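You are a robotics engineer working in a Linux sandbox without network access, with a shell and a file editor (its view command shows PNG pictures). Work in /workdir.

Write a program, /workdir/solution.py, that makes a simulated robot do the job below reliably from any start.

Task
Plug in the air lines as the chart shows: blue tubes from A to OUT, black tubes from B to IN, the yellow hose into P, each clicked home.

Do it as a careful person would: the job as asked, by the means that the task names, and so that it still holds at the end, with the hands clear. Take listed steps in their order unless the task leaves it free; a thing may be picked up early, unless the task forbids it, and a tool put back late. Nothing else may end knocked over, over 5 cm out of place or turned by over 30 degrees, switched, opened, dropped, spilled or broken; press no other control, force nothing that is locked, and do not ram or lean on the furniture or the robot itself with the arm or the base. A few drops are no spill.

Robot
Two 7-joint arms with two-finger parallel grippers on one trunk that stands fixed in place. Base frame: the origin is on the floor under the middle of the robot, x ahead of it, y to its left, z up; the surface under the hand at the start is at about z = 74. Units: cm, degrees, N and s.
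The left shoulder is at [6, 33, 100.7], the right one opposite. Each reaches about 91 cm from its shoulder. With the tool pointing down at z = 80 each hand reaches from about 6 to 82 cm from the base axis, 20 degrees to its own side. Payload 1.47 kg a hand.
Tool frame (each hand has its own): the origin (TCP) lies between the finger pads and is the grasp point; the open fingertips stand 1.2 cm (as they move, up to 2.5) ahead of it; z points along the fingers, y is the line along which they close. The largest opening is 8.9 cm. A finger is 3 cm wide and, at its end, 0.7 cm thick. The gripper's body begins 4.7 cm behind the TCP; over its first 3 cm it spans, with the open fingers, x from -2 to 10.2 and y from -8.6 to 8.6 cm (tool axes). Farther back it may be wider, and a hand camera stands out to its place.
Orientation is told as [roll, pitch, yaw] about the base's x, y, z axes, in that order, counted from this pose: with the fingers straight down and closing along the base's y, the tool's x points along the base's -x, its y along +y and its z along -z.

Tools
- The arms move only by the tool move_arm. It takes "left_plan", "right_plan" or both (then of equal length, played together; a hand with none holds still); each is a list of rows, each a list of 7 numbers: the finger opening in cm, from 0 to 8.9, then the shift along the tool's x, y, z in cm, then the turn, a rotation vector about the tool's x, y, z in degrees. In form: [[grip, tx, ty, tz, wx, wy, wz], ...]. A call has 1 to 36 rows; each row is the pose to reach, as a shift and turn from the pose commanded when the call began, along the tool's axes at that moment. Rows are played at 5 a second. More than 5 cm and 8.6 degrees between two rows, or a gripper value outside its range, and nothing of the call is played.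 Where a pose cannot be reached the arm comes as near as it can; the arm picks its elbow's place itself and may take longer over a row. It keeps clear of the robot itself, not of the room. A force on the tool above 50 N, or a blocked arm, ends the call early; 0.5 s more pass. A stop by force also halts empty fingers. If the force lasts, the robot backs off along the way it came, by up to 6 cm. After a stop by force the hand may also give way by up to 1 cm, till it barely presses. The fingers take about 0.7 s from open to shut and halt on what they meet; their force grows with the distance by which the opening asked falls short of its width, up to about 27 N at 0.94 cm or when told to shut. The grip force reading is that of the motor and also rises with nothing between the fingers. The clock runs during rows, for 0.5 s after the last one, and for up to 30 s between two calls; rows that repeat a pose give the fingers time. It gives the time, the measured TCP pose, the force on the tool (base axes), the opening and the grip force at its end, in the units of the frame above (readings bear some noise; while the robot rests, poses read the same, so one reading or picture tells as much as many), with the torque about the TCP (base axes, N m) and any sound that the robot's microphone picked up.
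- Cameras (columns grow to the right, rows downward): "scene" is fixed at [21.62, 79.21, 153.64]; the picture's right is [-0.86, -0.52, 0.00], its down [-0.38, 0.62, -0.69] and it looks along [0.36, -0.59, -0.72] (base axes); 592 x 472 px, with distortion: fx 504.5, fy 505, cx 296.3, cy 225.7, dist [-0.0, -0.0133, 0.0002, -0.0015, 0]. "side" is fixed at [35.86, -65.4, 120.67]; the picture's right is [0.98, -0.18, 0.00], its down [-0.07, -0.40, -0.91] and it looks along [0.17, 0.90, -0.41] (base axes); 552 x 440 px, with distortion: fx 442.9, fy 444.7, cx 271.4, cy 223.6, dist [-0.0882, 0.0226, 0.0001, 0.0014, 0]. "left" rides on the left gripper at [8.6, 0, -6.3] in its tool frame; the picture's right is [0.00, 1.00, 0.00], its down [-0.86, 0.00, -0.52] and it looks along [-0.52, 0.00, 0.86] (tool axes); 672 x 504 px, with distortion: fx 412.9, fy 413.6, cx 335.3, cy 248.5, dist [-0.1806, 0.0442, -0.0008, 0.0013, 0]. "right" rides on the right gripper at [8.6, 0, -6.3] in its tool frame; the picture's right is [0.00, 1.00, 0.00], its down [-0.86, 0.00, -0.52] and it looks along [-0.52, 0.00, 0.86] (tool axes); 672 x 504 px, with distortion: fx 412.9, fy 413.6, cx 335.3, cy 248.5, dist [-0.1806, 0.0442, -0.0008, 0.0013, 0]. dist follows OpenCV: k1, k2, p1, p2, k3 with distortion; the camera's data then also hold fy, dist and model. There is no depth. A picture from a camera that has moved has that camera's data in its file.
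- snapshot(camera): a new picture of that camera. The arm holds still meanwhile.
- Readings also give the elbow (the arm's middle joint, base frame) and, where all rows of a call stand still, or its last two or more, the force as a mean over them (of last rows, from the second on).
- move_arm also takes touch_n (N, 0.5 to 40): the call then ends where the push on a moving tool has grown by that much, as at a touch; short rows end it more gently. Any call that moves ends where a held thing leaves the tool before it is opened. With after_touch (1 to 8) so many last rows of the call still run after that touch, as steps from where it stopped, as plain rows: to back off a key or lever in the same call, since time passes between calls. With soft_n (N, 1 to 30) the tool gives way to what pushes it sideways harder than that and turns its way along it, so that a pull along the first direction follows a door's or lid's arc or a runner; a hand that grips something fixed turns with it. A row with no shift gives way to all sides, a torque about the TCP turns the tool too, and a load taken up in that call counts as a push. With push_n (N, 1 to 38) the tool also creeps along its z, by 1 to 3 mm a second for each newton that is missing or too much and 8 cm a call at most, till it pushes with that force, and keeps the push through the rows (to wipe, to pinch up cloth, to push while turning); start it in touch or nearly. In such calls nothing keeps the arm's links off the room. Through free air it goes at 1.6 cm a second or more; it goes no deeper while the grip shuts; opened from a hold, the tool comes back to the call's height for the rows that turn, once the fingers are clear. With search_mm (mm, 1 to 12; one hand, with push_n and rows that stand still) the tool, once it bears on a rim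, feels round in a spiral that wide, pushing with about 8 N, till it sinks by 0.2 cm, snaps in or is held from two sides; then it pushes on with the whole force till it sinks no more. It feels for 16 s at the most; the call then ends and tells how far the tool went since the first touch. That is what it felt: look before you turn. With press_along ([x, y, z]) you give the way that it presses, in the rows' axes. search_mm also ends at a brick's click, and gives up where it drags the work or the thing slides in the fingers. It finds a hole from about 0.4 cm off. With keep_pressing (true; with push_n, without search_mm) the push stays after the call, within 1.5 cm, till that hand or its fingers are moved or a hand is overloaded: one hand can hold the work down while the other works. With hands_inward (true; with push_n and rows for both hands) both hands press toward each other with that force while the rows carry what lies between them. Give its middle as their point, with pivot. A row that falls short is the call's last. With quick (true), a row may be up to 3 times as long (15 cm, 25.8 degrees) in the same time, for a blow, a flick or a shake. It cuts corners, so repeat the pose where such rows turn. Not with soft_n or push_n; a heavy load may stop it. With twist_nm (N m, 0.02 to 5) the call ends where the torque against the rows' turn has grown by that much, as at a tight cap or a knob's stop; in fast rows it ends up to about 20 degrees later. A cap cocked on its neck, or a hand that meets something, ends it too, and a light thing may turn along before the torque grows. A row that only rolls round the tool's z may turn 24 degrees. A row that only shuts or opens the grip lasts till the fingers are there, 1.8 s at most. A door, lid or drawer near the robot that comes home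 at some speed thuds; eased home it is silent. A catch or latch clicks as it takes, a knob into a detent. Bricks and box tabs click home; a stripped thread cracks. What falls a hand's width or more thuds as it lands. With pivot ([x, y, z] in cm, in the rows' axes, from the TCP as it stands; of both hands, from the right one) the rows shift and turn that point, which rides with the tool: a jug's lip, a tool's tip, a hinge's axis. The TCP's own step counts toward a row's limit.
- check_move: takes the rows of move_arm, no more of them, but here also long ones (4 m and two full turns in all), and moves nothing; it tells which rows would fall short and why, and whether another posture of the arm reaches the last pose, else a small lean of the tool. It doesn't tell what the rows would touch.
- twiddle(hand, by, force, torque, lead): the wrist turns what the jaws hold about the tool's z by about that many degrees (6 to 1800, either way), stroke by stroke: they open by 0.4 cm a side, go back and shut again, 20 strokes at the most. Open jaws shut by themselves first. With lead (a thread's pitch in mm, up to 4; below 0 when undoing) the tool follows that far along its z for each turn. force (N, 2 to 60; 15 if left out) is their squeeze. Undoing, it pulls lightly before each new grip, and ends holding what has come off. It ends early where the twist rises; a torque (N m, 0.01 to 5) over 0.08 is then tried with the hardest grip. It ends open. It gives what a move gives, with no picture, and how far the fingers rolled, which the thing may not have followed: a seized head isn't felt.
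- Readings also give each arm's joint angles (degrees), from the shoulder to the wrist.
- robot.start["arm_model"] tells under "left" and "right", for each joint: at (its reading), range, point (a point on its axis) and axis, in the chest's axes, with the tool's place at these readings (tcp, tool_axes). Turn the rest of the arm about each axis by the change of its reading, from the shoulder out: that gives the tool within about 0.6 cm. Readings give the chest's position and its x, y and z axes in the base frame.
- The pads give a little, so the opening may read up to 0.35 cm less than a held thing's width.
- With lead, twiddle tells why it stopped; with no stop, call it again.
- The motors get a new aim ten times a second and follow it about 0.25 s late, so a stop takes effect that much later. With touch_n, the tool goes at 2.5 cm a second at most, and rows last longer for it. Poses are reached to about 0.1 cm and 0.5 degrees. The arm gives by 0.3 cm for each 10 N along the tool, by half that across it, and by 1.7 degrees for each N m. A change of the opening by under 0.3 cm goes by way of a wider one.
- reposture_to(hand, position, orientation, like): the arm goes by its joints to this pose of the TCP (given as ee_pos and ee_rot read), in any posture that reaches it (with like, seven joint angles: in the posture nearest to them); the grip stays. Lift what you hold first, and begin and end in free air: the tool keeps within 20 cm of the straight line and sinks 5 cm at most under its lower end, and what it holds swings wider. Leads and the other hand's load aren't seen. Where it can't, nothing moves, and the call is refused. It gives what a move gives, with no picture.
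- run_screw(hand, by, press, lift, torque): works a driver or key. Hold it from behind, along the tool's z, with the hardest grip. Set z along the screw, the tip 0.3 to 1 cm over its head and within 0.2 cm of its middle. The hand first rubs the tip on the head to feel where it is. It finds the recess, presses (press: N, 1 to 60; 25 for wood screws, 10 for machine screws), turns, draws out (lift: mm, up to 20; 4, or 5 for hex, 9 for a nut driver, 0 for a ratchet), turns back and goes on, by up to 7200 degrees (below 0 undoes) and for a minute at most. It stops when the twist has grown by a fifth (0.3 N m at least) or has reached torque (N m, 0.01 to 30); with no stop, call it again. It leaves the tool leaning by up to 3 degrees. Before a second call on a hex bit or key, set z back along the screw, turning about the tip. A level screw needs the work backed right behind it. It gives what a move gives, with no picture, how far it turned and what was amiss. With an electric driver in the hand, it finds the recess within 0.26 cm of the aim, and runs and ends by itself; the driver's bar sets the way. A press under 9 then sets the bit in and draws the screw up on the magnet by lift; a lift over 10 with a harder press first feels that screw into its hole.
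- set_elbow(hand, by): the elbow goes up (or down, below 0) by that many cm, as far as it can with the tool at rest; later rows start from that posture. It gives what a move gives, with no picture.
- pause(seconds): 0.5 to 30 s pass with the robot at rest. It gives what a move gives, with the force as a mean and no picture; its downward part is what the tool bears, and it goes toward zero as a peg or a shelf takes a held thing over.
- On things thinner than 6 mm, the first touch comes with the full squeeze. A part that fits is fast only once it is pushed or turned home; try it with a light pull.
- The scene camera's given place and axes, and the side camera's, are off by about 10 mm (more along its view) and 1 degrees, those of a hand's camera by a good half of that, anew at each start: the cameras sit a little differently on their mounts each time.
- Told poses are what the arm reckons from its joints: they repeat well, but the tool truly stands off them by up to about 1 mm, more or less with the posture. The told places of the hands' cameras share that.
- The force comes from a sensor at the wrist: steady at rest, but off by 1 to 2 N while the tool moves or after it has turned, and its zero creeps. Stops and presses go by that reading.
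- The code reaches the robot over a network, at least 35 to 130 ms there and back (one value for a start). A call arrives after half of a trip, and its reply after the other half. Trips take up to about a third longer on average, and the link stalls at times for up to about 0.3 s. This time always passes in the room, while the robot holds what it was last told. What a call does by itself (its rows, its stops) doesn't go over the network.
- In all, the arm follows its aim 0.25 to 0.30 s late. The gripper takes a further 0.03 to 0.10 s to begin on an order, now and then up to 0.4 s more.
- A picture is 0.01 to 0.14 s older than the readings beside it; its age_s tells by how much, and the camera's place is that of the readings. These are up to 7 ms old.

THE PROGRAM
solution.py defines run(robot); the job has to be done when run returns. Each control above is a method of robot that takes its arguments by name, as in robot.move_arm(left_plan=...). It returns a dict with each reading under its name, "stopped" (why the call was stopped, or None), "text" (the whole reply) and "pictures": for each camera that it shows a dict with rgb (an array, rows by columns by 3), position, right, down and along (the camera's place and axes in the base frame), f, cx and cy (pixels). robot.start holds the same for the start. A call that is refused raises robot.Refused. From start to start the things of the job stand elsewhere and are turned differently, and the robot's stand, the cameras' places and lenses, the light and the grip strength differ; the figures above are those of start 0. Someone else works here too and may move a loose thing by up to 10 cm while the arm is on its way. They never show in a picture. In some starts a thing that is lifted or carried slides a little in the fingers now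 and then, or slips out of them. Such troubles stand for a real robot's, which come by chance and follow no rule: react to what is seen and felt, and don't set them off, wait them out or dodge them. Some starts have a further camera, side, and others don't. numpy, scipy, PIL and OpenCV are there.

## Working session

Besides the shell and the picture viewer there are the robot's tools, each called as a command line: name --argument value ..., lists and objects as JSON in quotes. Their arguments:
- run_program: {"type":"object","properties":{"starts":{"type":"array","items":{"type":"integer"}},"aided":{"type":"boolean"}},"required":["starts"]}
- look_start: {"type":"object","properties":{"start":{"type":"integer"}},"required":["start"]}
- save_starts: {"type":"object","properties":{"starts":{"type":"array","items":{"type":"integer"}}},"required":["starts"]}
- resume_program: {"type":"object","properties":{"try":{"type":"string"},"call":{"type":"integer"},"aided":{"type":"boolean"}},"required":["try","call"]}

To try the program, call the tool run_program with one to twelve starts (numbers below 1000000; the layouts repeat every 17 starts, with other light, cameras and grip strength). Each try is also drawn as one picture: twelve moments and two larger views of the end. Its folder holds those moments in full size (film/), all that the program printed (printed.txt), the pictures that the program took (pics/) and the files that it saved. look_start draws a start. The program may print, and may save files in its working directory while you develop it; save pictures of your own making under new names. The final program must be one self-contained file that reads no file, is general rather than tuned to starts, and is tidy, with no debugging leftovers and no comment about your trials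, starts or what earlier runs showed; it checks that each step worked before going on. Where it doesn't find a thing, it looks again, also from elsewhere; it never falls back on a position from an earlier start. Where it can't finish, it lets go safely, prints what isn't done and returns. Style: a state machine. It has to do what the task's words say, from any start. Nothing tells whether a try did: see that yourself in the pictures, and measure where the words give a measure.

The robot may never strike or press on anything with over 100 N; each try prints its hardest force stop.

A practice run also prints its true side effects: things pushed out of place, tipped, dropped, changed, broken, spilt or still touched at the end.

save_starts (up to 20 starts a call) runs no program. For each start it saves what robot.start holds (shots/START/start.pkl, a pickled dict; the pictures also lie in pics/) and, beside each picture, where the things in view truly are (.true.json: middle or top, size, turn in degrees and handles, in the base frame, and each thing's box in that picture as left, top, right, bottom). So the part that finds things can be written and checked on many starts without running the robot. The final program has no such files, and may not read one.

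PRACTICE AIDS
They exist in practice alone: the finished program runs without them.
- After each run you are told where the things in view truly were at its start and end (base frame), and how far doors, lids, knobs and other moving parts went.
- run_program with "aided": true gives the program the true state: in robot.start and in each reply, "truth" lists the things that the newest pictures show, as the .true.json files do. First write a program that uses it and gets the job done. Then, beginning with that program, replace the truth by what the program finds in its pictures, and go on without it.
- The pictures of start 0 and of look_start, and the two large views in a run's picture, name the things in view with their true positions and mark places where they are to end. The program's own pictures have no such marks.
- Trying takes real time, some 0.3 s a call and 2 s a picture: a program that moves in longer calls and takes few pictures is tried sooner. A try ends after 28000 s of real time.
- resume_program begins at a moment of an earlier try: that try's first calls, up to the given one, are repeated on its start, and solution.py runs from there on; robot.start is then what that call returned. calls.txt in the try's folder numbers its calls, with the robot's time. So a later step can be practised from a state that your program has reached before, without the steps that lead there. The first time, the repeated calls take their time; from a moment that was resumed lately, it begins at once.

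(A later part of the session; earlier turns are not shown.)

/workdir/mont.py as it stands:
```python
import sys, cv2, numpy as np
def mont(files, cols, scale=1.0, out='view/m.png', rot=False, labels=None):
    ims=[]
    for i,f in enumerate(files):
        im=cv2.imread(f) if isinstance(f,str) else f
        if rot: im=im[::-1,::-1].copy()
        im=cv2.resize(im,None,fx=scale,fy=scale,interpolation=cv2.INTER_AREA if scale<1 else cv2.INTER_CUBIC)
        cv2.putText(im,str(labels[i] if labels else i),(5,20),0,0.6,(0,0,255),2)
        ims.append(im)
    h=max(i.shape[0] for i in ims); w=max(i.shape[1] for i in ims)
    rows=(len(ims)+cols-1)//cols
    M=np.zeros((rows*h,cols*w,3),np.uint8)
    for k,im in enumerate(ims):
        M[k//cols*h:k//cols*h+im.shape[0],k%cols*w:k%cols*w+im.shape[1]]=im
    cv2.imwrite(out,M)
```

View /workdir/view/a.png

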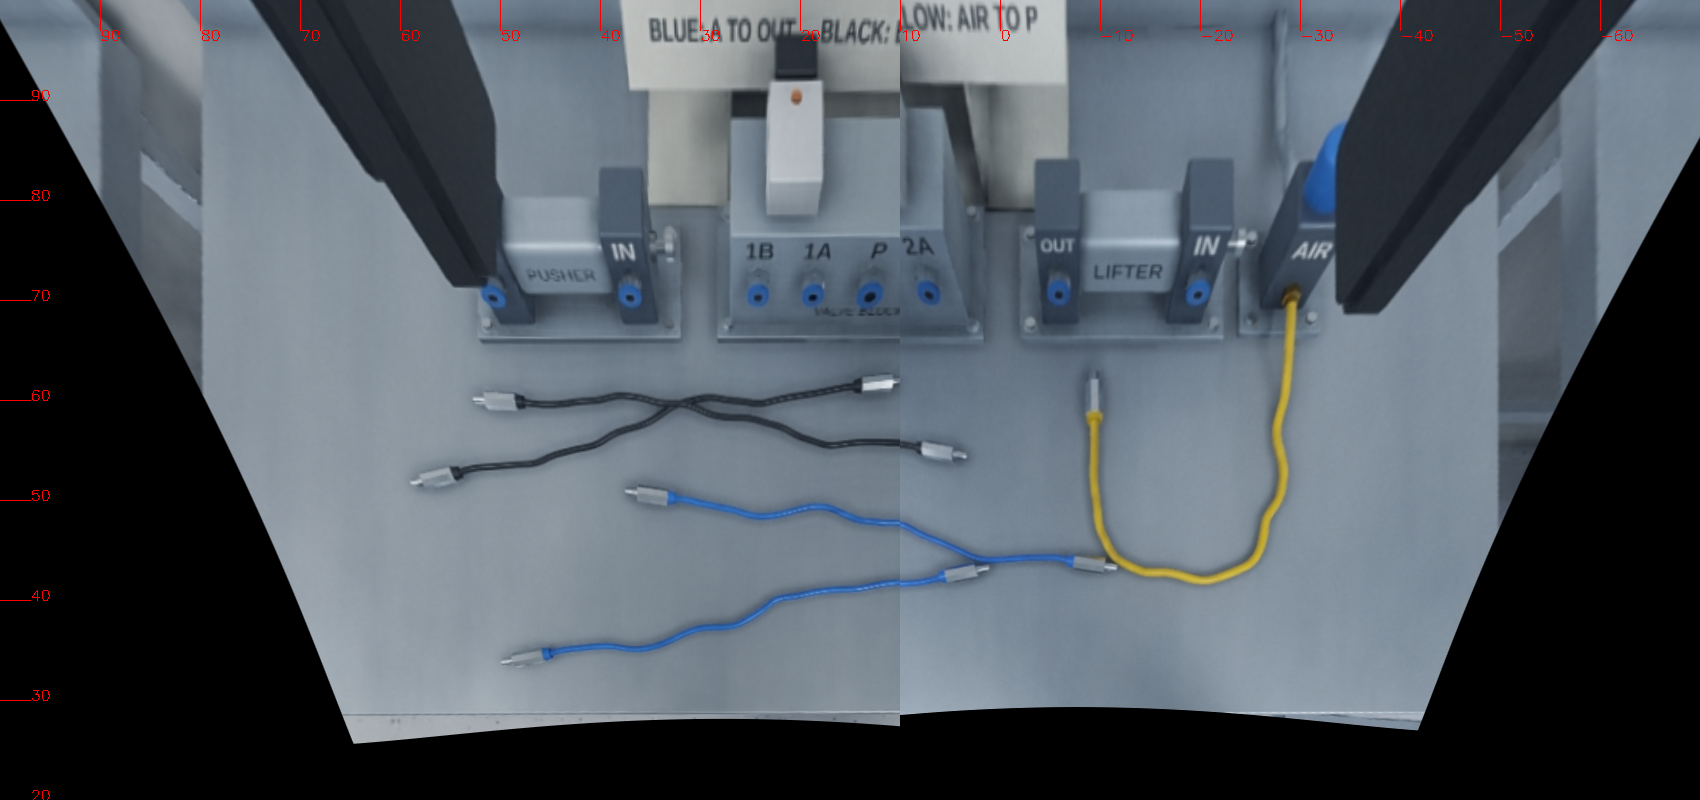

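View /workdir/view/b.png

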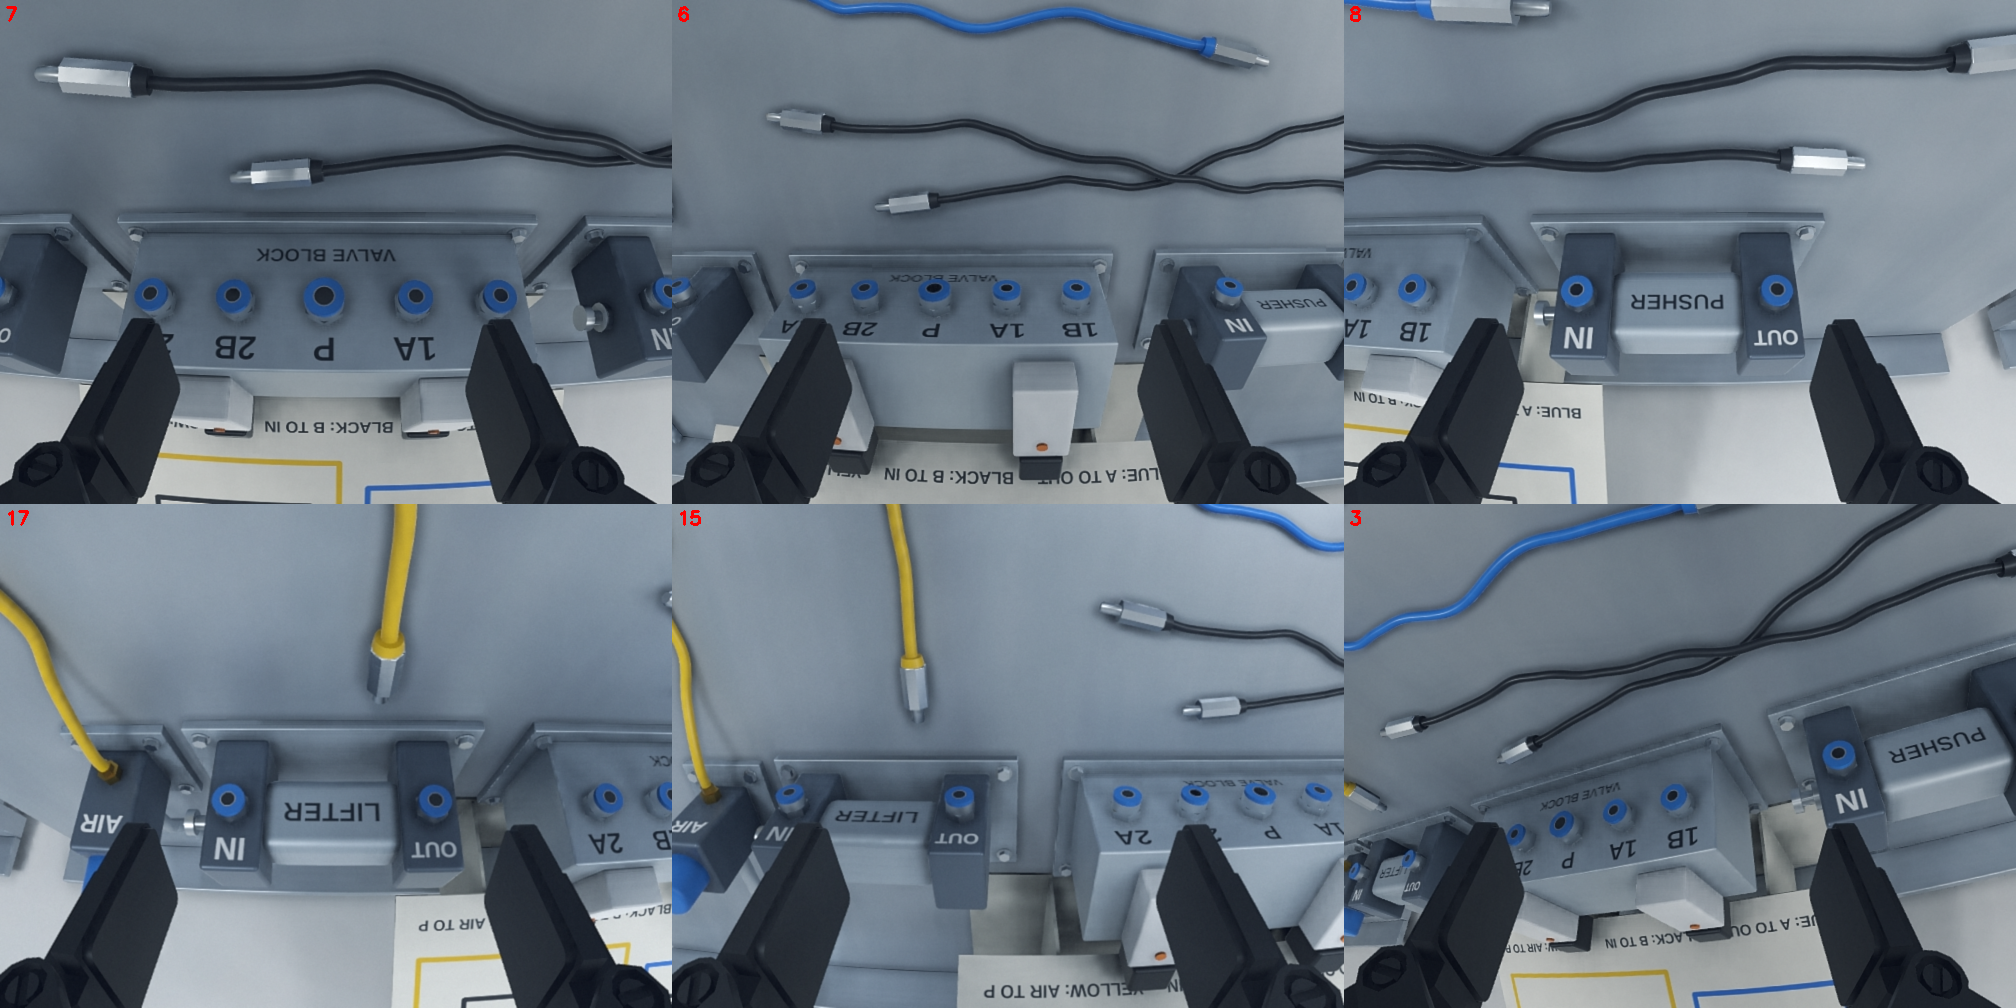

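```bash
cd /workdir; cat > dev2.py <<'E'
import numpy as np, cv2, pickle, time
from scipy.spatial.transform import Rotation as Rot
R0=np.diag([-1.,1,-1])
def RPY(r,p,y): return Rot.from_euler('xyz',[r,p,y],degrees=True).as_matrix()@R0
def ORI(yaw,tilt,roll): return Rot.from_euler('ZXY',[yaw,roll,-tilt],degrees=True).as_matrix()@R0
GP=np.array([0,0,1.95])
class H:
    def __init__(s,dev,name):
        s.d=dev; s.n=name; s.grip=8.9 if dev.last[name+'_gripper_width']>8.8 else (0 if dev.last[name+'_finger_force']>10 else dev.last[name+'_gripper_width']); s.q=np.zeros(6); s.q[3]=100 if name=='left' else -100; s.sync()
    def meas(s):
        R=RPY(*s.d.last[s.n+'_ee_rot']); p=np.array(s.d.last[s.n+'_ee_pos'])+R@GP
        y,r,t=Rot.from_matrix(R@R0).as_euler('ZXY',degrees=True); y=s.q[3]+(y-s.q[3]+180)%360-180
        return np.r_[p,y,-t,r]
    def sync(s): s.q=s.meas()
    def tcp(s,q): R=ORI(*q[3:]); return q[:3]-R@GP,R
    def rel(s,q0,q,g):
        p0,Ra=s.tcp(q0); p,R=s.tcp(q)
        return [float(x) for x in (g,*(Ra.T@(p-p0)),*Rot.from_matrix(Ra.T@R).as_rotvec(degrees=True))]
    def path(s,pts,v,w):
        out=[];a=s.q
        for b in pts:
            b=np.array(b,float); n=max(1,int(np.ceil(max(np.linalg.norm(b[:3]-a[:3])/v,np.linalg.norm(b[3:]-a[3:])/w))))
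            out+=[a+(b-a)*i/n for i in range(1,n+1)]; a=b
        return out
    def check(s,pts):
        qs=s.path(pts,15,30)
        r=s.d.r.check_move(**{s.n+'_plan':[s.rel(s.q,q,s.grip) for q in qs]}); return r['text']
    def go(s,*pts,grip=None,v=3.5,w=8,hold=0,**kw):
        if grip is not None: s.grip=grip
        qs=s.path(pts,v,w); qs+=[qs[-1]]*hold
        while qs:
            n=len(qs) if len(qs)<=36 else 36
            while np.abs(qs[n-1][3:]-s.q[3:]).sum()>170: n-=1
            rep=s.d.r.move_arm(**{s.n+'_plan':[s.rel(s.q,q,s.grip) for q in qs[:n]]},**kw); s.d.last=rep
            s.q=qs[n-1]; qs=qs[n:]; h=s.n
            print('   ',h,rep['time_s'],s.meas().round(2).tolist(),'err',(s.meas()-s.q).round(2).tolist(),'F',rep[h+'_force'],'w',rep[h+'_gripper_width'],rep[h+'_finger_force'],'q',rep[h+'_joint angles'],rep['stopped'] or '',rep.get('heard',''),[rep[k] for k in rep if 'short' in k])
            if rep['stopped']: s.sync(); break
        return rep
class Dev:
    def __init__(s,robot):
        s.r=robot; s.last=robot.start; s.log=[]; s.L=H(s,'left'); s.R=H(s,'right')
    def snap(s,*cs):
        for c in cs:
            rep=s.r.snapshot(camera=c); s.log.append((c,rep)); pickle.dump(s.log,open('log.pkl','wb'))
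            if 'truth' in rep: print('      snap',c,[(t['name'][:3],t['centre'],(t['yaw']+270)%360-180,t['tilt']) for t in rep['truth'] if 'plug' in t['name']])
        return rep
    def plugs(s,c='scene'):
        rep=s.snap(c); return [(t['name'].split()[0],np.array(t['centre']),(t['yaw']+270)%360-180) for t in rep['truth'] if 'plug' in t['name']]
    def pick(s,h,c,yaw,tilt=15):
        g=np.array(c[:2])-0.45*np.array([np.cos(np.radians(yaw)),np.sin(np.radians(yaw))])
        h.go((*g,82,yaw,tilt,0),grip=2.6); s.snap(h.n)
        h.go((*g,75.7,yaw,tilt,0))
        h.go((*g,74.2,yaw,tilt,0),v=0.25,touch_n=3)
        q=h.q.copy(); q[2]+=0.1
        h.go(q,grip=0,hold=2); s.snap(h.n); return h.meas()[2]-74.7
    def insert(s,h,y,dz,tilt=15,roll=0,X=65,**kw):
        h.go((X-4.0,y,79.8+dz,0,tilt,roll),v=1.5,hold=1); s.snap(h.n)
        h.go((X-0.8,y,79.8+dz,0,tilt,roll),v=0.3,touch_n=20)
        q=h.q.copy(); h.go(q,grip=3,hold=2); s.snap(h.n)
        h.go(q+[-1,0,4,0,0,0],q+[-8,0,12,0,0,0])
E
cat > e4.py <<'E'
def run(robot):
    d=Dev(robot); L,R=d.L,d.R
    for h,pts in [(R,[(58.5,20,79.8,0,15,0)]),(R,[(58.5,20,79.8,0,15,15)]),(R,[(58.5,25,79.8,0,15,15)]),(R,[(63.5,15,79.8,0,15,15)]),(R,[(63.5,-28,79.8,0,15,0)]),(R,[(58.5,-23,79.8,0,15,0)]),(R,[(45,-28,75,0,15,0)]),(R,[(45,-28,75,20,15,0)]),(R,[(45,0,118,-90,15,0)]),(R,[(45,10,118,-90,40,0)]),(R,[(45,-35,118,0,15,0)]),(R,[(45,-35,118,0,40,0)]),(R,[(45,15,75,-90,15,0)]),(R,[(58,15,75,-90,15,0)])]:
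        print(pts,h.check(pts))
    R.go((35,-35,105,0,0,0))
    for h,pts in [(L,[(53.5,58,79.8,0,15,0)]),(L,[(58.5,58,79.8,0,15,0)]),(L,[(45,65,118,0,15,0)]),(L,[(45,65,118,0,40,0)]),(L,[(45,65,118,90,15,0)]),(L,[(45,15,75,-45,15,0)]),(L,[(45,15,75,-90,15,0)]),(L,[(45,15,75,135,15,0),(45,15,75,270,15,0)]),(L,[(58.5,0,79.8,0,15,0)]),(L,[(63.5,-5,79.8,0,15,0)])]:
        print(pts,h.check(pts))
    dz=d.pick(L,(50.1,35.0),81)
    L.go((50,34,80,81,15,0),(48,26,95,81,20,0),(46,15,110,81,25,0)); d.snap('side','right')
    L.go((46,15,120,60,30,0)); d.snap('side','right','left')
    L.go((50,55,120,0,30,0),v=2.5); d.snap('side','scene','left')
    L.go((50,55,112,0,25,0),v=2); d.snap('side','scene','left')
    L.go((50,48,102,0,20,0),v=2); d.snap('side','scene','left')
    L.go((53,34,90,0,15,0),v=2); d.snap('side','scene')
    L.go((58,20,81,0,15,0),v=2); d.snap('side','scene')
    d.insert(L,20,dz)
    L.go((40,38,106,0,0,0),grip=8.9); d.snap('left','side','scene')
E
cat dev2.py e4.py > solution.py
```

```text
(no output)
```

run_program --starts '[0]' --aided true

```text
start 0: the program ran to its end; ended at 39 s after 66 calls; force stops 0; side effects: none; picture: runs/005_start0/film.png
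truly, at the start (base frame, cm): blue air tube middle [38.3, 25.3, 74.4]; blue air plug middle [42.6, 3.3, 74.7], turned -169.0 degrees; blue air plug middle [34.1, 47.2, 74.7], turned 11.0 degrees; black air tube middle [57.2, 34.5, 74.4]; black air plug middle [61.0, 12.5, 74.7], turned -174.0 degrees; black air plug middle [51.8, 56.1, 74.7], turned 14.0 degrees; blue air tube middle [46.9, 12.9, 74.4]; blue air plug middle [43.3, -9.1, 74.7], turned 171.0 degrees; blue air plug middle [50.1, 35.0, 74.7], turned -9.0 degrees; black air tube middle [57.6, 27.7, 74.6]; black air plug middle [54.4, 5.5, 74.7], turned 169.0 degrees; black air plug middle [59.4, 49.9, 74.7], turned -3.0 degrees; yellow air hose middle [50.8, -20.2, 74.8]; yellow air plug middle [59.6, -9.3, 74.8], turned -90.0 degrees
truly, at the end (base frame, cm): blue air tube middle [38.3, 25.3, 74.4]; blue air plug middle [42.6, 3.4, 74.7], turned -170.0 degrees; blue air plug middle [34.1, 47.2, 74.7], turned 11.0 degrees; black air tube middle [57.2, 34.5, 74.4]; black air plug middle [61.0, 12.5, 74.7], turned -173.0 degrees; black air plug middle [51.8, 56.1, 74.7], turned 14.0 degrees; blue air tube middle [46.9, 32.0, 74.5]; blue air plug middle [38.5, 51.8, 74.7], turned 12.0 degrees; blue air plug middle [63.0, 18.4, 74.8], turned -114.0 degrees; black air tube middle [57.6, 27.7, 74.5]; black air plug middle [54.4, 5.5, 74.7], turned 169.0 degrees; black air plug middle [59.4, 49.9, 74.7], turned -3.0 degrees; yellow air hose middle [50.8, -20.2, 74.8]; yellow air plug middle [59.6, -9.3, 74.8], turned -90.0 degrees
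), ('blu', [61.4, 20.0, 79.9], -2.0, 95), ('bla', [54.4, 5.5, 74.7], -101.0, 90), ('bla', [59.4, 49.9, 74.7], 87.0, 90), ('yel', [59.6, -9.3, 74.8], 0.0, 90)]
    left 33.0 [62.15, 19.93, 80.05, 0.0, 14.6, 0.39] err [-2.05, -0.07, -0.1, 0.0, -0.4, 0.39] F [-0.9, 0.1, -0.8] w 1.41 26.7 q [128.8, -85.2, -86.8, 111.6, -97.3, 84.4, -118.9] stopped in row 8 (left hand): the force on the tool changed by as much as was asked; the commanded pose now lies on the row's line, as far along as the tool got  []
    left 34.4 [62.24, 19.96, 80.13, -0.03, 14.8, -0.1] err [0.09, 0.02, 0.08, -0.03, 0.2, -0.48] F [0.2, 0.0, 0.0] w 3.0 0.0 q [128.4, -85.4, -86.6, 111.8, -97.4, 84.0, -119.1]   []
      snap left [('blu', [42.6, 3.4, 74.7], -80.0, 90), ('bla', [61.0, 12.5, 74.7], -83.0, 90), ('bla', [51.8, 56.1, 74.7], 104.0, 90), ('blu', [38.5, 51.8, 74.7], 102.0, 90), ('blu', [63.0, 18.4, 74.8], -24.0, 86), ('bla', [54.4, 5.5, 74.7], -101.0, 90), ('bla', [59.4, 49.9, 74.7], 87.0, 90), ('yel', [59.6, -9.3, 74.8], 0.0, 90)]
    left 36.2 [54.12, 20.07, 92.08, 0.07, 15.0, -0.1] err [-0.03, 0.13, 0.02, 0.07, 0.4, -0.48] F [0.2, 0.3, 0.0] w 3.0 0.0 q [120.7, -78.7, -69.9, 122.8, -83.1, 94.1, -114.4]   []
    left 38.5 [39.77, 38.21, 105.8, -0.0, 0.7, -0.4] err [-0.23, 0.21, -0.2, -0.0, 0.7, -0.4] F [0.6, 0.1, -0.5] w 8.89 0.0 q [96.5, -78.9, -43.8, 117.8, -53.9, 121.7, -130.2]   []
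      snap left [('blu', [42.6, 3.4, 74.7], -80.0, 90), ('blu', [34.1, 47.2, 74.7], 101.0, 90), ('bla', [61.0, 12.5, 74.7], -83.0, 90), ('bla', [51.8, 56.1, 74.7], 104.0, 90), ('blu', [38.5, 51.8, 74.7], 102.0, 90), ('blu', [63.0, 18.4, 74.8], -24.0, 86), ('bla', [54.4, 5.5, 74.7], -101.0, 90), ('bla', [59.4, 49.9, 74.7], 87.0, 90), ('yel', [59.6, -9.3, 74.8], 0.0, 90)]
      snap side [('blu', [42.6, 3.4, 74.7], -80.0, 90), ('blu', [34.1, 47.2, 74.7], 101.0, 90), ('bla', [61.0, 12.5, 74.7], -83.0, 90), ('bla', [51.8, 56.1, 74.7], 104.0, 90), ('blu', [38.5, 51.8, 74.7], 102.0, 90), ('blu', [63.0, 18.4, 74.8], -24.0, 86), ('bla', [54.4, 5.5, 74.7], -101.0, 90), ('bla', [59.4, 49.9, 74.7], 87.0, 90), ('yel', [59.6, -9.3, 74.8], 0.0, 90)]
      snap scene [('blu', [42.6, 3.4, 74.7], -80.0, 90), ('blu', [34.1, 47.2, 74.7], 101.0, 90), ('bla', [61.0, 12.5, 74.7], -83.0, 90), ('bla', [51.8, 56.1, 74.7], 104.0, 90), ('blu', [38.5, 51.8, 74.7], 102.0, 90), ('blu', [63.0, 18.4, 74.8], -24.0, 86), ('bla', [54.4, 5.5, 74.7], -101.0, 90), ('bla', [59.4, 49.9, 74.7], 87.0, 90), ('yel', [59.6, -9.3, 74.8], 0.0, 90)]
```

```bash
cd /workdir; python3 - <<'E'
import re
for l in open('runs/005_start0/printed.txt'):
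    if 'snap' in l:
        print('     ',l.split()[1],re.findall(r"\('blu', (\[[^\]]*\], [-\d.]+, \d+)",l))
    else: print(l.rstrip()[:250])
E
python3 -c "
from mont import *
import glob
f=sorted(glob.glob('runs/005_start0/pics/*.png'))[4:]
print([x[-13:] for x in f])
f=[x for x in f if 'scene' not in x]
g=[cv2.imread(x)[::-1,::-1].copy() if ('left' in x or 'right' in x) else cv2.imread(x) for x in f]
mont(g[:20],5,0.6,'view/b.png')
"
```

```text
[(58.5, 20, 79.8, 0, 15, 0)] every row is in reach
[(58.5, 20, 79.8, 0, 15, 15)] every row is in reach
[(58.5, 25, 79.8, 0, 15, 15)] every row is in reach
[(63.5, 15, 79.8, 0, 15, 15)] every row is in reach
[(63.5, -28, 79.8, 0, 15, 0)] every row is in reach
[(58.5, -23, 79.8, 0, 15, 0)] every row is in reach
[(45, -28, 75, 0, 15, 0)] every row is in reach
[(45, -28, 75, 20, 15, 0)] every row is in reach
[(45, 0, 118, -90, 15, 0)] right hand would fall short: row 4 (row 4: the arm is stretched; short by 0.5 cm and 2.0 degrees; no clear posture reaches the last pose from here; it does with the tool turned by [11.0, -10.0, 3.0] degrees about the base a
[(45, 10, 118, -90, 40, 0)] right hand would fall short: row 3, 4 (row 3: the arm is stretched; short by 0.8 cm and 3.0 degrees; no clear posture reaches the last pose from here)
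[(45, -35, 118, 0, 15, 0)] every row is in reach
[(45, -35, 118, 0, 40, 0)] every row is in reach
[(45, 15, 75, -90, 15, 0)] every row is in reach
[(58, 15, 75, -90, 15, 0)] right hand would fall short: row 4 (row 4: the arm is stretched; short by 3.6 cm and 7.0 degrees; no clear posture reaches the last pose from here; it does with the tool turned by [30.0, 0.0, 0.0] degrees about the base axe
    right 2.8 [34.95, -34.93, 104.97, 0.0, -0.0, 0.2] err [-0.05, 0.07, -0.03, 0.0, -0.0, 0.2] F [-0.2, 0.4, 0.3] w 8.89 0.1 q [30.4, -41.5, -23.3, 132.1, -15.0, 87.0, -166.7]   []
[(53.5, 58, 79.8, 0, 15, 0)] every row is in reach
[(58.5, 58, 79.8, 0, 15, 0)] every row is in reach
[(45, 65, 118, 0, 15, 0)] every row is in reach
[(45, 65, 118, 0, 40, 0)] every row is in reach
[(45, 65, 118, 90, 15, 0)] every row is in reach
[(45, 15, 75, -45, 15, 0)] every row is in reach
[(45, 15, 75, -90, 15, 0)] left hand would fall short: row 4 (row 4: joint 7 at its end (1 is at the shoulder); short by 9.8 cm and 22.0 degrees; another posture of the arm reaches the last pose)
[(45, 15, 75, 135, 15, 0), (45, 15, 75, 270, 15, 0)] left hand would fall short: row 7, 8, 9, 10 (row 7: joint 7 at its end (1 is at the shoulder); short by 0.1 cm and 104.0 degrees; another posture of the arm reaches the last pose)
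[(58.5, 0, 79.8, 0, 15, 0)] every row is in reach
[(63.5, -5, 79.8, 0, 15, 0)] every row is in reach
    left 6.2 [50.04, 34.6, 81.98, 81.13, 15.0, 0.1] err [0.02, 0.04, -0.02, 0.13, 0.0, 0.1] F [-0.1, -0.1, -0.3] w 2.55 0.0 q [115.6, -16.5, -110.0, 132.6, -42.0, 49.0, -63.9]   []
      left ['[42.6, 3.3, 74.7], -79.0, 90', '[34.1, 47.2, 74.7], 101.0, 90', '[43.3, -9.1, 74.7], -99.0, 90', '[50.1, 35.0, 74.7], 81.0, 90']
    left 7.2 [50.02, 34.58, 75.65, 80.9, 15.0, 0.0] err [-0.01, 0.02, -0.05, -0.1, -0.0, 0.0] F [-0.5, -0.6, -0.5] w 2.55 0.0 q [126.2, -27.4, -122.1, 132.3, -57.4, 46.7, -52.4]   []
    left 8.7 [50.04, 34.6, 74.92, 81.0, 15.0, 0.0] err [0.01, 0.04, 0.72, 0.0, 0.0, 0.0] F [0.0, 0.1, 0.4] w 2.55 0.0 q [128.1, -27.9, -124.3, 132.2, -58.3, 45.8, -51.6] stopped in row 5 (left hand): the force on the tool changed by as much as was as
    left 9.9 [50.02, 34.59, 75.06, 81.0, 15.0, 0.0] err [-0.02, -0.01, 0.04, 0.0, 0.0, 0.0] F [0.2, 0.1, 0.1] w 1.41 27.1 q [127.9, -27.8, -124.1, 132.2, -58.1, 45.8, -51.7]   []
      left ['[42.6, 3.3, 74.7], -79.0, 90', '[34.1, 47.2, 74.7], 101.0, 90', '[43.3, -9.1, 74.7], -99.0, 90', '[50.1, 35.1, 74.8], 81.0, 90']
    left 13.1 [45.99, 14.99, 109.96, 80.98, 24.9, 0.18] err [-0.01, -0.01, -0.04, -0.02, -0.1, 0.18] F [0.2, 0.2, -0.8] w 1.41 26.9 q [94.3, 2.7, -58.2, 92.0, -19.9, 98.0, -64.0]   []
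      side ['[42.6, 3.3, 74.7], -79.0, 90', '[34.1, 47.2, 74.7], 101.0, 90', '[42.4, -11.4, 76.0], -82.0, 41', '[46.1, 15.4, 109.8], 77.0, 100']
      right ['[42.6, 3.3, 74.7], -79.0, 90', '[34.1, 47.2, 74.7], 101.0, 90', '[42.4, -11.4, 76.0], -82.0, 40', '[46.0, 15.4, 109.8], 77.0, 100']
    left 14.5 [45.99, 14.98, 120.09, 60.2, 30.3, -0.0] err [-0.01, -0.02, 0.09, 0.2, 0.3, -0.0] F [0.0, -0.4, -1.0] w 1.41 27.0 q [96.3, -2.0, -51.8, 81.4, -32.1, 105.8, -82.4]   []
      side ['[42.6, 3.4, 74.7], -80.0, 90', '[34.1, 47.2, 74.7], 101.0, 90', '[39.5, 12.0, 79.5], -101.0, 11', '[46.3, 15.5, 119.9], 54.0, 105']
      right ['[42.6, 3.4, 74.7], -80.0, 90', '[34.1, 47.2, 74.7], 101.0, 90', '[38.9, 10.4, 79.5], -101.0, 9', '[46.3, 15.5, 119.9], 54.0, 105']
      left ['[42.6, 3.4, 74.7], -80.0, 90', '[34.1, 47.2, 74.7], 101.0, 90', '[38.3, 8.2, 79.5], -101.0, 6', '[46.3, 15.5, 119.9], 54.0, 105']
    left 18.6 [49.95, 55.01, 119.94, 0.2, 30.1, -0.17] err [-0.05, 0.01, -0.06, 0.2, 0.1, -0.17] F [-0.2, -0.3, -0.4] w 1.41 26.8 q [85.7, -73.4, -40.4, 97.5, -70.7, 105.0, -162.2]   []
      side ['[42.6, 3.4, 74.7], -80.0, 90', '[34.1, 47.2, 74.7], 101.0, 90', '[37.7, 56.7, 79.2], -160.0, 5', '[50.5, 54.9, 119.8], -8.0, 110']
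      scene ['[42.6, 3.4, 74.7], -80.0, 90', '[34.1, 47.2, 74.7], 101.0, 90', '[38.4, 55.5, 79.1], -159.0, 3', '[50.5, 55.0, 119.8], -8.0, 110']
      left ['[42.6, 3.4, 74.7], -80.0, 90', '[34.1, 47.2, 74.7], 101.0, 90', '[39.2, 54.2, 78.9], -158.0, 1', '[50.5, 55.0, 119.8], -8.0, 110']
    left 21.0 [49.94, 54.97, 112.02, -0.02, 25.0, 0.18] err [-0.06, -0.03, 0.02, -0.02, 0.0, 0.18] F [0.0, -0.4, -0.4] w 1.41 27.1 q [84.0, -80.3, -45.3, 106.9, -73.1, 104.7, -160.4]   []
      side ['[42.6, 3.4, 74.7], -80.0, 90', '[34.1, 47.2, 74.7], 101.0, 90', '[40.4, 54.3, 76.1], -163.0, 38', '[50.5, 54.9, 111.9], -6.0, 105']
      scene ['[42.6, 3.4, 74.7], -80.0, 90', '[34.1, 47.2, 74.7], 101.0, 90', '[40.4, 54.3, 76.1], -163.0, 38', '[50.5, 54.9, 111.9], -6.0, 105']
      left ['[42.6, 3.4, 74.7], -80.0, 90', '[34.1, 47.2, 74.7], 101.0, 90', '[40.4, 54.3, 76.1], -163.0, 38', '[50.5, 54.9, 111.9], -6.0, 105']
    left 23.9 [49.93, 47.92, 101.98, 0.13, 20.2, 0.09] err [-0.07, -0.08, -0.02, 0.13, 0.2, 0.09] F [0.1, 0.0, -0.1] w 1.41 26.5 q [83.7, -86.2, -53.1, 123.1, -75.9, 100.7, -149.3]   []
      side ['[42.6, 3.4, 74.7], -80.0, 90', '[34.1, 47.2, 74.7], 101.0, 90', '[39.7, 53.1, 75.0], -157.0, 73', '[50.5, 47.9, 101.8], -4.0, 100']
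      scene ['[42.6, 3.4, 74.7], -80.0, 90', '[34.1, 47.2, 74.7], 101.0, 90', '[39.7, 53.1, 75.0], -157.0, 73', '[50.5, 47.9, 101.8], -4.0, 100']
      left ['[42.6, 3.4, 74.7], -80.0, 90', '[34.1, 47.2, 74.7], 101.0, 90', '[39.7, 53.1, 75.0], -157.0, 73', '[50.5, 47.9, 101.8], -4.0, 100']
    left 26.7 [53.05, 34.04, 90.04, 0.13, 15.1, 0.1] err [0.05, 0.04, 0.04, 0.13, 0.1, 0.1] F [0.4, -0.3, 0.1] w 1.41 27.2 q [98.3, -85.1, -69.5, 130.5, -84.6, 92.7, -129.9]   []
      side ['[42.6, 3.4, 74.7], -80.0, 90', '[34.1, 47.2, 74.7], 101.0, 90', '[39.7, 55.4, 74.7], 62.0, 90', '[53.5, 34.0, 89.7], -2.0, 95']
      scene ['[42.6, 3.4, 74.7], -80.0, 90', '[39.7, 55.7, 74.7], 62.0, 90', '[53.5, 34.0, 89.7], -2.0, 95']
    left 29.2 [58.07, 19.98, 81.03, 0.15, 15.1, 0.19] err [0.07, -0.02, 0.03, 0.15, 0.1, 0.19] F [0.4, 0.2, -0.6] w 1.41 26.8 q [123.5, -84.7, -84.7, 120.8, -96.5, 85.6, -114.9]   []
      side ['[42.6, 3.4, 74.7], -80.0, 90', '[38.6, 53.0, 74.7], 95.0, 90', '[58.5, 20.0, 80.8], -2.0, 95']
      scene ['[42.6, 3.4, 74.7], -80.0, 90', '[38.6, 53.0, 74.7], 95.0, 90', '[58.5, 20.0, 80.8], -2.0, 95']
    left 30.7 [60.99, 20.0, 80.12, 0.03, 15.1, 0.1] err [-0.01, 0.0, -0.04, 0.03, 0.1, 0.1] F [-0.2, 0.1, -0.4] w 1.41 27.0 q [126.8, -84.9, -86.7, 114.8, -97.4, 83.9, -117.5]   []
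      left ['[42.6, 3.4, 74.7], -80.0, 90', '[38.5, 52.4, 74.7], 101.0, 90', '[61.4, 20.0, 79.9], -2.0, 95']
    left 33.0 [62.15, 19.93, 80.05, 0.0, 14.6, 0.39] err [-2.05, -0.07, -0.1, 0.0, -0.4, 0.39] F [-0.9, 0.1, -0.8] w 1.41 26.7 q [128.8, -85.2, -86.8, 111.6, -97.3, 84.4, -118.9] stopped in row 8 (left hand): the force on the tool changed by as much 
    left 34.4 [62.24, 19.96, 80.13, -0.03, 14.8, -0.1] err [0.09, 0.02, 0.08, -0.03, 0.2, -0.48] F [0.2, 0.0, 0.0] w 3.0 0.0 q [128.4, -85.4, -86.6, 111.8, -97.4, 84.0, -119.1]   []
      left ['[42.6, 3.4, 74.7], -80.0, 90', '[38.5, 51.8, 74.7], 102.0, 90', '[63.0, 18.4, 74.8], -24.0, 86']
    left 36.2 [54.12, 20.07, 92.08, 0.07, 15.0, -0.1] err [-0.03, 0.13, 0.02, 0.07, 0.4, -0.48] F [0.2, 0.3, 0.0] w 3.0 0.0 q [120.7, -78.7, -69.9, 122.8, -83.1, 94.1, -114.4]   []
    left 38.5 [39.77, 38.21, 105.8, -0.0, 0.7, -0.4] err [-0.23, 0.21, -0.2, -0.0, 0.7, -0.4] F [0.6, 0.1, -0.5] w 8.89 0.0 q [96.5, -78.9, -43.8, 117.8, -53.9, 121.7, -130.2]   []
      left ['[42.6, 3.4, 74.7], -80.0, 90', '[34.1, 47.2, 74.7], 101.0, 90', '[38.5, 51.8, 74.7], 102.0, 90', '[63.0, 18.4, 74.8], -24.0, 86']
      side ['[42.6, 3.4, 74.7], -80.0, 90', '[34.1, 47.2, 74.7], 101.0, 90', '[38.5, 51.8, 74.7], 102.0, 90', '[63.0, 18.4, 74.8], -24.0, 86']
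      scene ['[42.6, 3.4, 74.7], -80.0, 90', '[34.1, 47.2, 74.7], 101.0, 90', '[38.5, 51.8, 74.7], 102.0, 90', '[63.0, 18.4, 74.8], -24.0, 86']
['/028_left.png', '/032_left.png', '/035_side.png', '036_right.png', '/038_side.png', '039_right.png', '/040_left.png', '/043_side.png', '044_scene.png', '/045_left.png', '/047_side.png', '048_scene.png', '/049_left.png', '/051_side.png', '052_scene.png', '/053_left.png', '/055_side.png', '056_scene.png', '/058_side.png', '059_scene.png', '/061_left.png', '/065_left.png', '/068_left.png', '/069_side.png', '070_scene.png']
```

View /workdir/view/b.png

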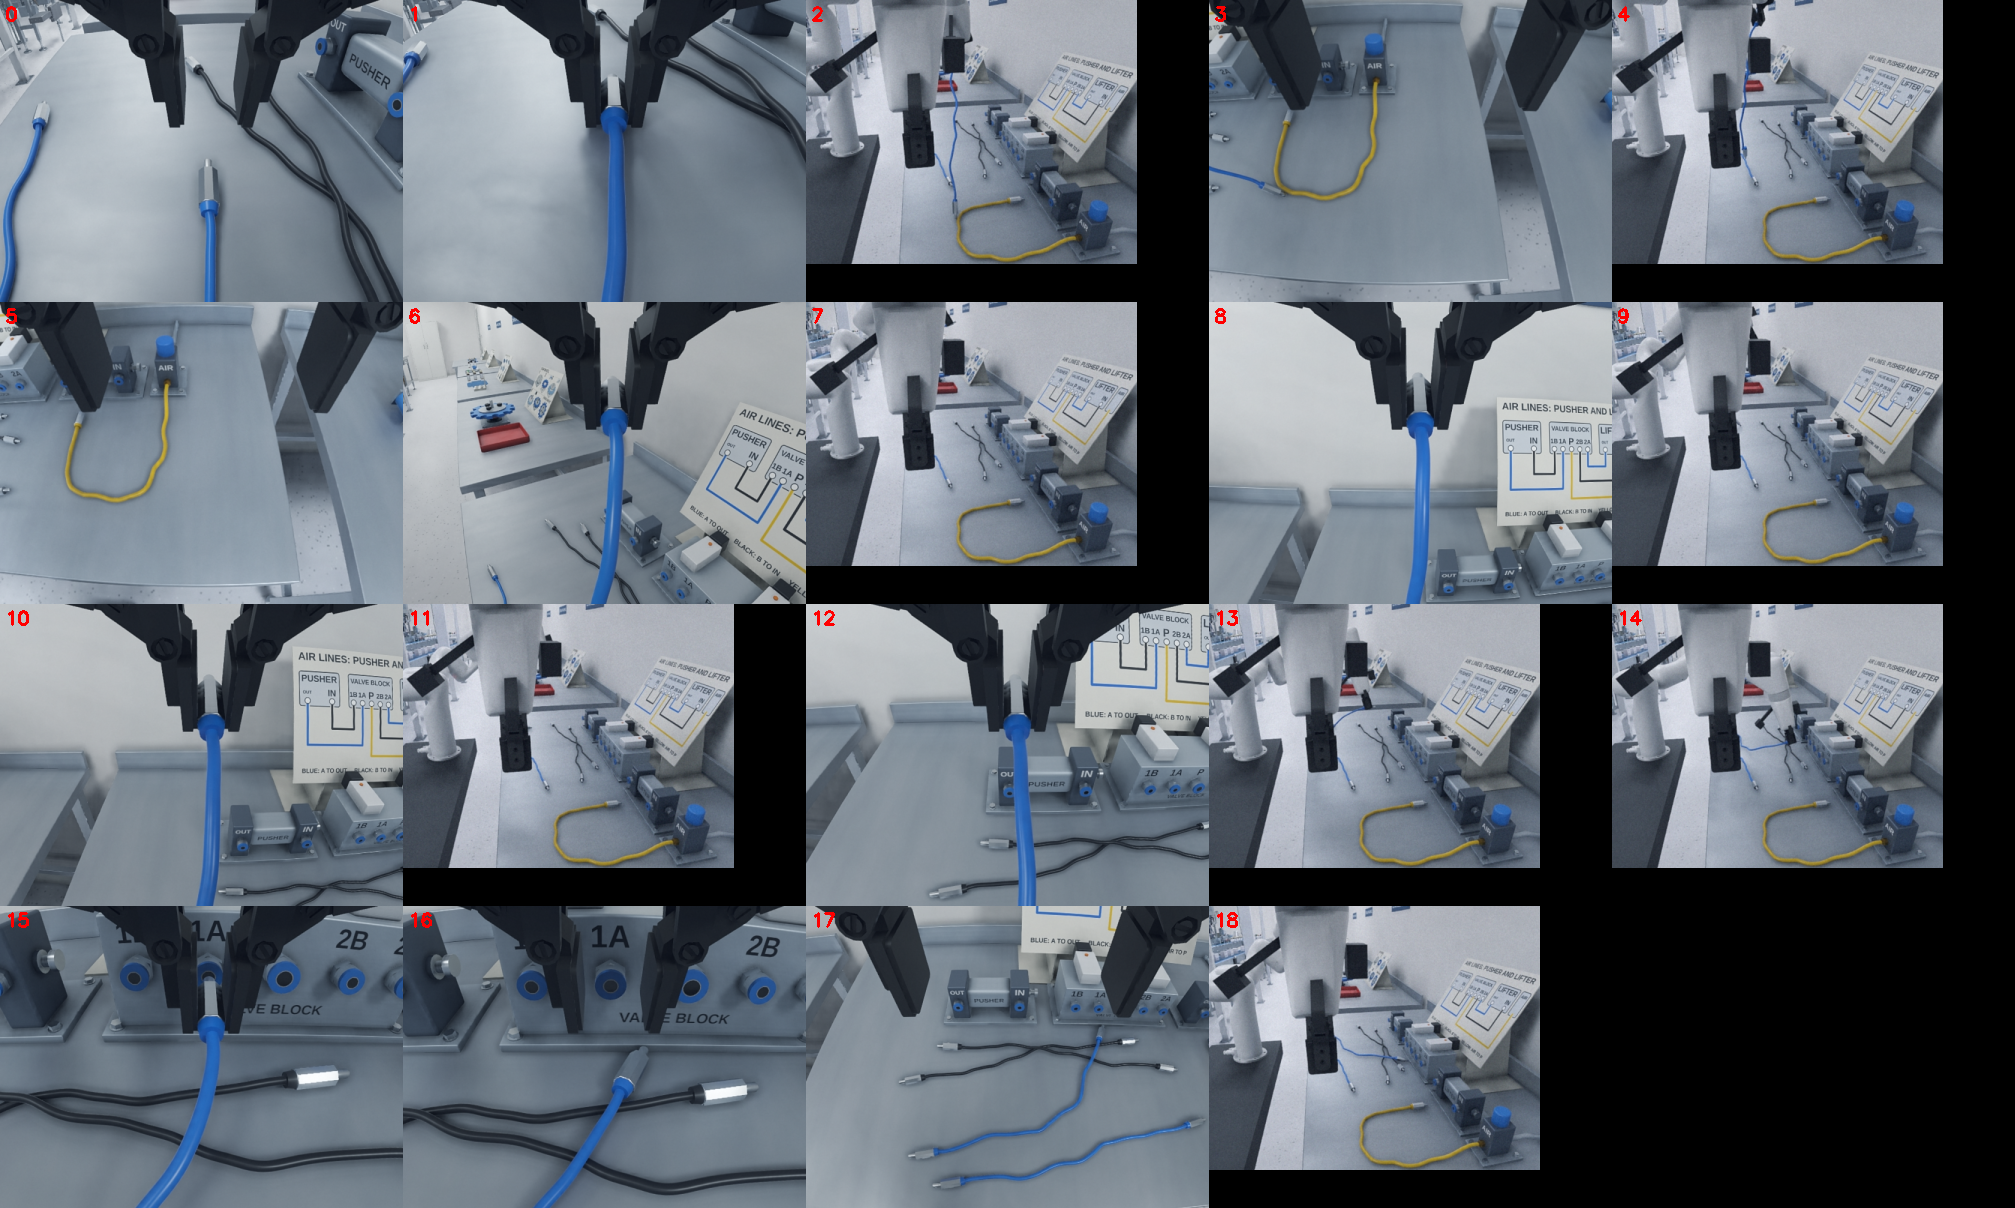

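```bash
cd /workdir; cat > e5.py <<'E'
def pick(d,h,c,yaw):
    g=np.array(c[:2])-0.9*np.array([np.cos(np.radians(yaw)),np.sin(np.radians(yaw))])
    h.go((*g,83,yaw,0,0),grip=2.6); d.snap(h.n)
    h.go((*g,75.5,yaw,0,0))
    h.go((*g,74.0,yaw,0,0),v=0.25,touch_n=3)
    q=h.q.copy(); q[2]+=0.05
    h.go(q,grip=0,hold=2); d.snap(h.n); return h.meas()[2]-74.75
def insert(d,h,y,z,roll=0,X=65):
    h.go((X-4.0,y,z,0,0,roll),v=1.5,hold=1); d.snap(h.n)
    R=ORI(0,0,roll)
    rep=h.go(h.q,hold=2,push_n=22,search_mm=5,press_along=[float(x) for x in R.T@[1,0,0]])
    print([l for l in rep['text'].split('\n') if l.split(':')[0] not in d.r.start])
    h.sync(); d.snap(h.n)
    q=h.q.copy(); h.go(q-[0.3,0,0,0,0,0],hold=2); h.go(q-[0.6,0,0,0,0,0],hold=2); h.go(q,hold=1);  h.go(q,grip=3,hold=2); d.snap(h.n)
    h.go(q+[-1,0,4,0,0,0],q+[-8,0,12,0,0,0])
def run(robot):
    d=Dev(robot); L,R=d.L,d.R
    L.go((35,40,105,0,0,0))
    dz=pick(d,R,(59.6,-9.3),0)
    R.go((57,-9.3,78,0,0,0),(54,-15,88,0,0,0),(54,-28,92,0,0,0),(56,-40,86,0,0,0),(58,-42,77,0,0,0),v=2.5); d.snap('side')
    R.go((58,-42,74,0,0,0),v=0.3,touch_n=3); R.go(R.q,grip=3,hold=2); R.go((55,-42,85,0,0,0),(40,-25,106,0,0,0),grip=3); d.snap('right','side')
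    dz=pick(d,R,(43.3,-9.1),-99)
    R.go((43,-8,80,-99,0,0),(43,-4,100,-99,0,0),(43,-10,120,-90,15,0),v=2.5); d.snap('side')
    R.go((52,-27,120,0,15,0),v=2.5,hold=3); d.snap('side')
    R.go((52,-27,113,0,10,0),(52,-20,102,0,5,0),(55,-7,89,0,0,0),(59,5.2,81,0,0,0),v=2); d.snap('side')
    insert(d,R,5.2,79.8+dz+0.25)
    R.go((40,-15,106,0,0,0),grip=8.9); d.snap('right','side')
    c=[p for p in d.plugs('right') if p[0]=='blue' and p[1][1]<-10]
    dz=pick(d,R,c[0][1],c[0][2]); q=R.q
    R.go(q+[0,0,6,0,0,0],(57,-6,83,0,0,0),v=2)
    insert(d,R,-6,79.8+dz)
    R.go((40,-15,106,0,0,0),grip=8.9); d.snap('right','side')
E
cat dev2.py e5.py > solution.py; cat > show.py <<'E'
import sys,glob,re
from mont import *
run=sys.argv[1]; kinds=sys.argv[2].split(','); a,b=int(sys.argv[3]),int(sys.argv[4]); cols=int(sys.argv[5]); sc=float(sys.argv[6])
f=[x for x in sorted(glob.glob(f'runs/{run}*/pics/*.png')) if any(k in x.split('/')[-1] for k in kinds) and not x.split('/')[-1].startswith('000')][a:b]
g=[cv2.imread(x)[::-1,::-1].copy() if ('left' in x or 'right' in x) else cv2.imread(x) for x in f]
mont(g,cols,sc,'view/b.png',labels=[x.split('/')[-1][:-4] for x in f])
E
```

```text
(no output)
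```

run_program --starts '[0]' --aided true

```text
start 0: the program ran to its end; ended at 85 s after 60 calls; force stops 0; side effects: none; picture: runs/006_start0/film.png
truly, at the start (base frame, cm): blue air tube middle [38.3, 25.3, 74.4]; blue air plug middle [42.6, 3.3, 74.7], turned -169.0 degrees; blue air plug middle [34.1, 47.2, 74.7], turned 11.0 degrees; black air tube middle [57.2, 34.5, 74.4]; black air plug middle [61.0, 12.5, 74.7], turned -174.0 degrees; black air plug middle [51.8, 56.1, 74.7], turned 14.0 degrees; blue air tube middle [46.9, 12.9, 74.4]; blue air plug middle [43.3, -9.1, 74.7], turned 171.0 degrees; blue air plug middle [50.1, 35.0, 74.7], turned -9.0 degrees; black air tube middle [57.6, 27.7, 74.6]; black air plug middle [54.4, 5.5, 74.7], turned 169.0 degrees; black air plug middle [59.4, 49.9, 74.7], turned -3.0 degrees; yellow air hose middle [50.8, -20.2, 74.8]; yellow air plug middle [59.6, -9.3, 74.8], turned -90.0 degrees
truly, at the end (base frame, cm): blue air tube middle [38.3, 25.2, 74.4]; blue air plug middle [42.6, 3.2, 74.7], turned -168.0 degrees; blue air plug middle [34.1, 47.2, 74.7], turned 11.0 degrees; black air tube middle [57.2, 34.5, 74.4]; black air plug middle [61.0, 12.5, 74.7], turned -174.0 degrees; black air plug middle [51.8, 56.1, 74.7], turned 14.0 degrees; blue air tube middle [52.0, -0.8, 77.6]; blue air plug middle [63.7, 5.2, 79.8], turned -90.0 degrees; blue air plug middle [63.7, -6.0, 79.8], turned -90.0 degrees; black air tube middle [57.6, 27.7, 74.6]; black air plug middle [54.4, 5.5, 74.7], turned 169.0 degrees; black air plug middle [59.4, 49.9, 74.7], turned -3.0 degrees; yellow air hose middle [52.4, -24.3, 74.9]; yellow air plug middle [56.3, -30.4, 75.5], turned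 -171.0 degrees
 90), ('bla', [61.0, 12.5, 74.7], -84.0, 90), ('bla', [51.8, 56.1, 74.7], 104.0, 90), ('blu', [63.7, 5.2, 79.8], 0.0, 90), ('blu', [63.8, -6.0, 79.8], 0.0, 90), ('bla', [54.4, 5.5, 74.7], -101.0, 90), ('bla', [59.4, 49.9, 74.7], 87.0, 90), ('yel', [56.3, -30.4, 75.5], -81.0, 91)]
    right 77.0 [62.93, -6.05, 79.61, -0.18, -2.6, -0.5] err [0.31, -0.01, -0.02, 0.09, 0.5, 0.1] F [4.5, 1.2, -2.5] w 1.41 26.4 q [-134.1, -46.5, 150.4, 79.8, 24.5, 62.7, -168.1]   []
    right 78.1 [62.74, -6.06, 79.6, -0.18, -2.4, -0.5] err [0.41, -0.02, -0.03, 0.09, 0.7, 0.1] F [9.7, 2.4, -4.2] w 1.41 26.5 q [-133.7, -46.0, 150.3, 80.8, 24.5, 62.0, -168.1]   []
    right 79.1 [62.73, -6.05, 79.63, -0.26, -3.1, -0.7] err [-0.19, -0.01, 0.0, 0.01, -0.0, -0.1] F [-6.0, -1.8, 1.8] w 1.41 26.8 q [-134.1, -46.7, 150.3, 79.4, 24.5, 63.4, -167.9]   []
    right 80.9 [62.73, -6.05, 79.63, -0.26, -3.1, -0.7] err [-0.19, -0.01, 0.0, 0.01, -0.0, -0.1] F [-0.3, 0.3, -0.3] w 2.96 0.2 q [-134.1, -46.7, 150.3, 79.5, 24.5, 63.4, -167.9]   []
      snap right [('blu', [42.6, 3.2, 74.7], -78.0, 90), ('blu', [34.1, 47.2, 74.7], 101.0, 90), ('bla', [61.0, 12.5, 74.7], -84.0, 90), ('bla', [51.8, 56.1, 74.7], 104.0, 90), ('blu', [63.7, 5.2, 79.8], 0.0, 90), ('blu', [63.7, -6.0, 79.8], 0.0, 90), ('bla', [54.4, 5.5, 74.7], -101.0, 90), ('bla', [59.4, 49.9, 74.7], 87.0, 90), ('yel', [56.3, -30.4, 75.5], -81.0, 91)]
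    right 82.9 [54.93, -6.1, 91.56, -0.28, -2.8, -0.5] err [0.01, -0.06, -0.07, -0.01, 0.3, 0.1] F [-0.2, 0.1, 0.0] w 2.96 0.1 q [-122.1, -24.5, 144.4, 94.4, 15.7, 68.9, -161.5]   []
    right 84.8 [39.92, -15.09, 105.79, 0.1, 0.3, 0.1] err [-0.08, -0.09, -0.21, 0.1, 0.3, 0.1] F [-0.6, 0.3, -0.4] w 8.85 0.1 q [-114.1, 22.5, 149.2, 117.5, -11.5, 81.9, -141.4]   []
      snap right [('blu', [42.6, 3.2, 74.7], -78.0, 90), ('blu', [34.1, 47.2, 74.7], 101.0, 90), ('bla', [61.0, 12.5, 74.7], -84.0, 90), ('bla', [51.8, 56.1, 74.7], 104.0, 90), ('blu', [63.7, 5.2, 79.8], 0.0, 90), ('blu', [63.7, -6.0, 79.8], 0.0, 90), ('bla', [54.4, 5.5, 74.7], -101.0, 90), ('bla', [59.4, 49.9, 74.7], 87.0, 90), ('yel', [56.3, -30.4, 75.5], -81.0, 91)]
      snap side [('blu', [42.6, 3.2, 74.7], -78.0, 90), ('blu', [34.1, 47.2, 74.7], 101.0, 90), ('bla', [61.0, 12.5, 74.7], -84.0, 90), ('bla', [51.8, 56.1, 74.7], 104.0, 90), ('blu', [63.7, 5.2, 79.8], 0.0, 90), ('blu', [63.7, -6.0, 79.8], 0.0, 90), ('bla', [54.4, 5.5, 74.7], -101.0, 90), ('bla', [59.4, 49.9, 74.7], 87.0, 90), ('yel', [56.3, -30.4, 75.5], -81.0, 91)]
```

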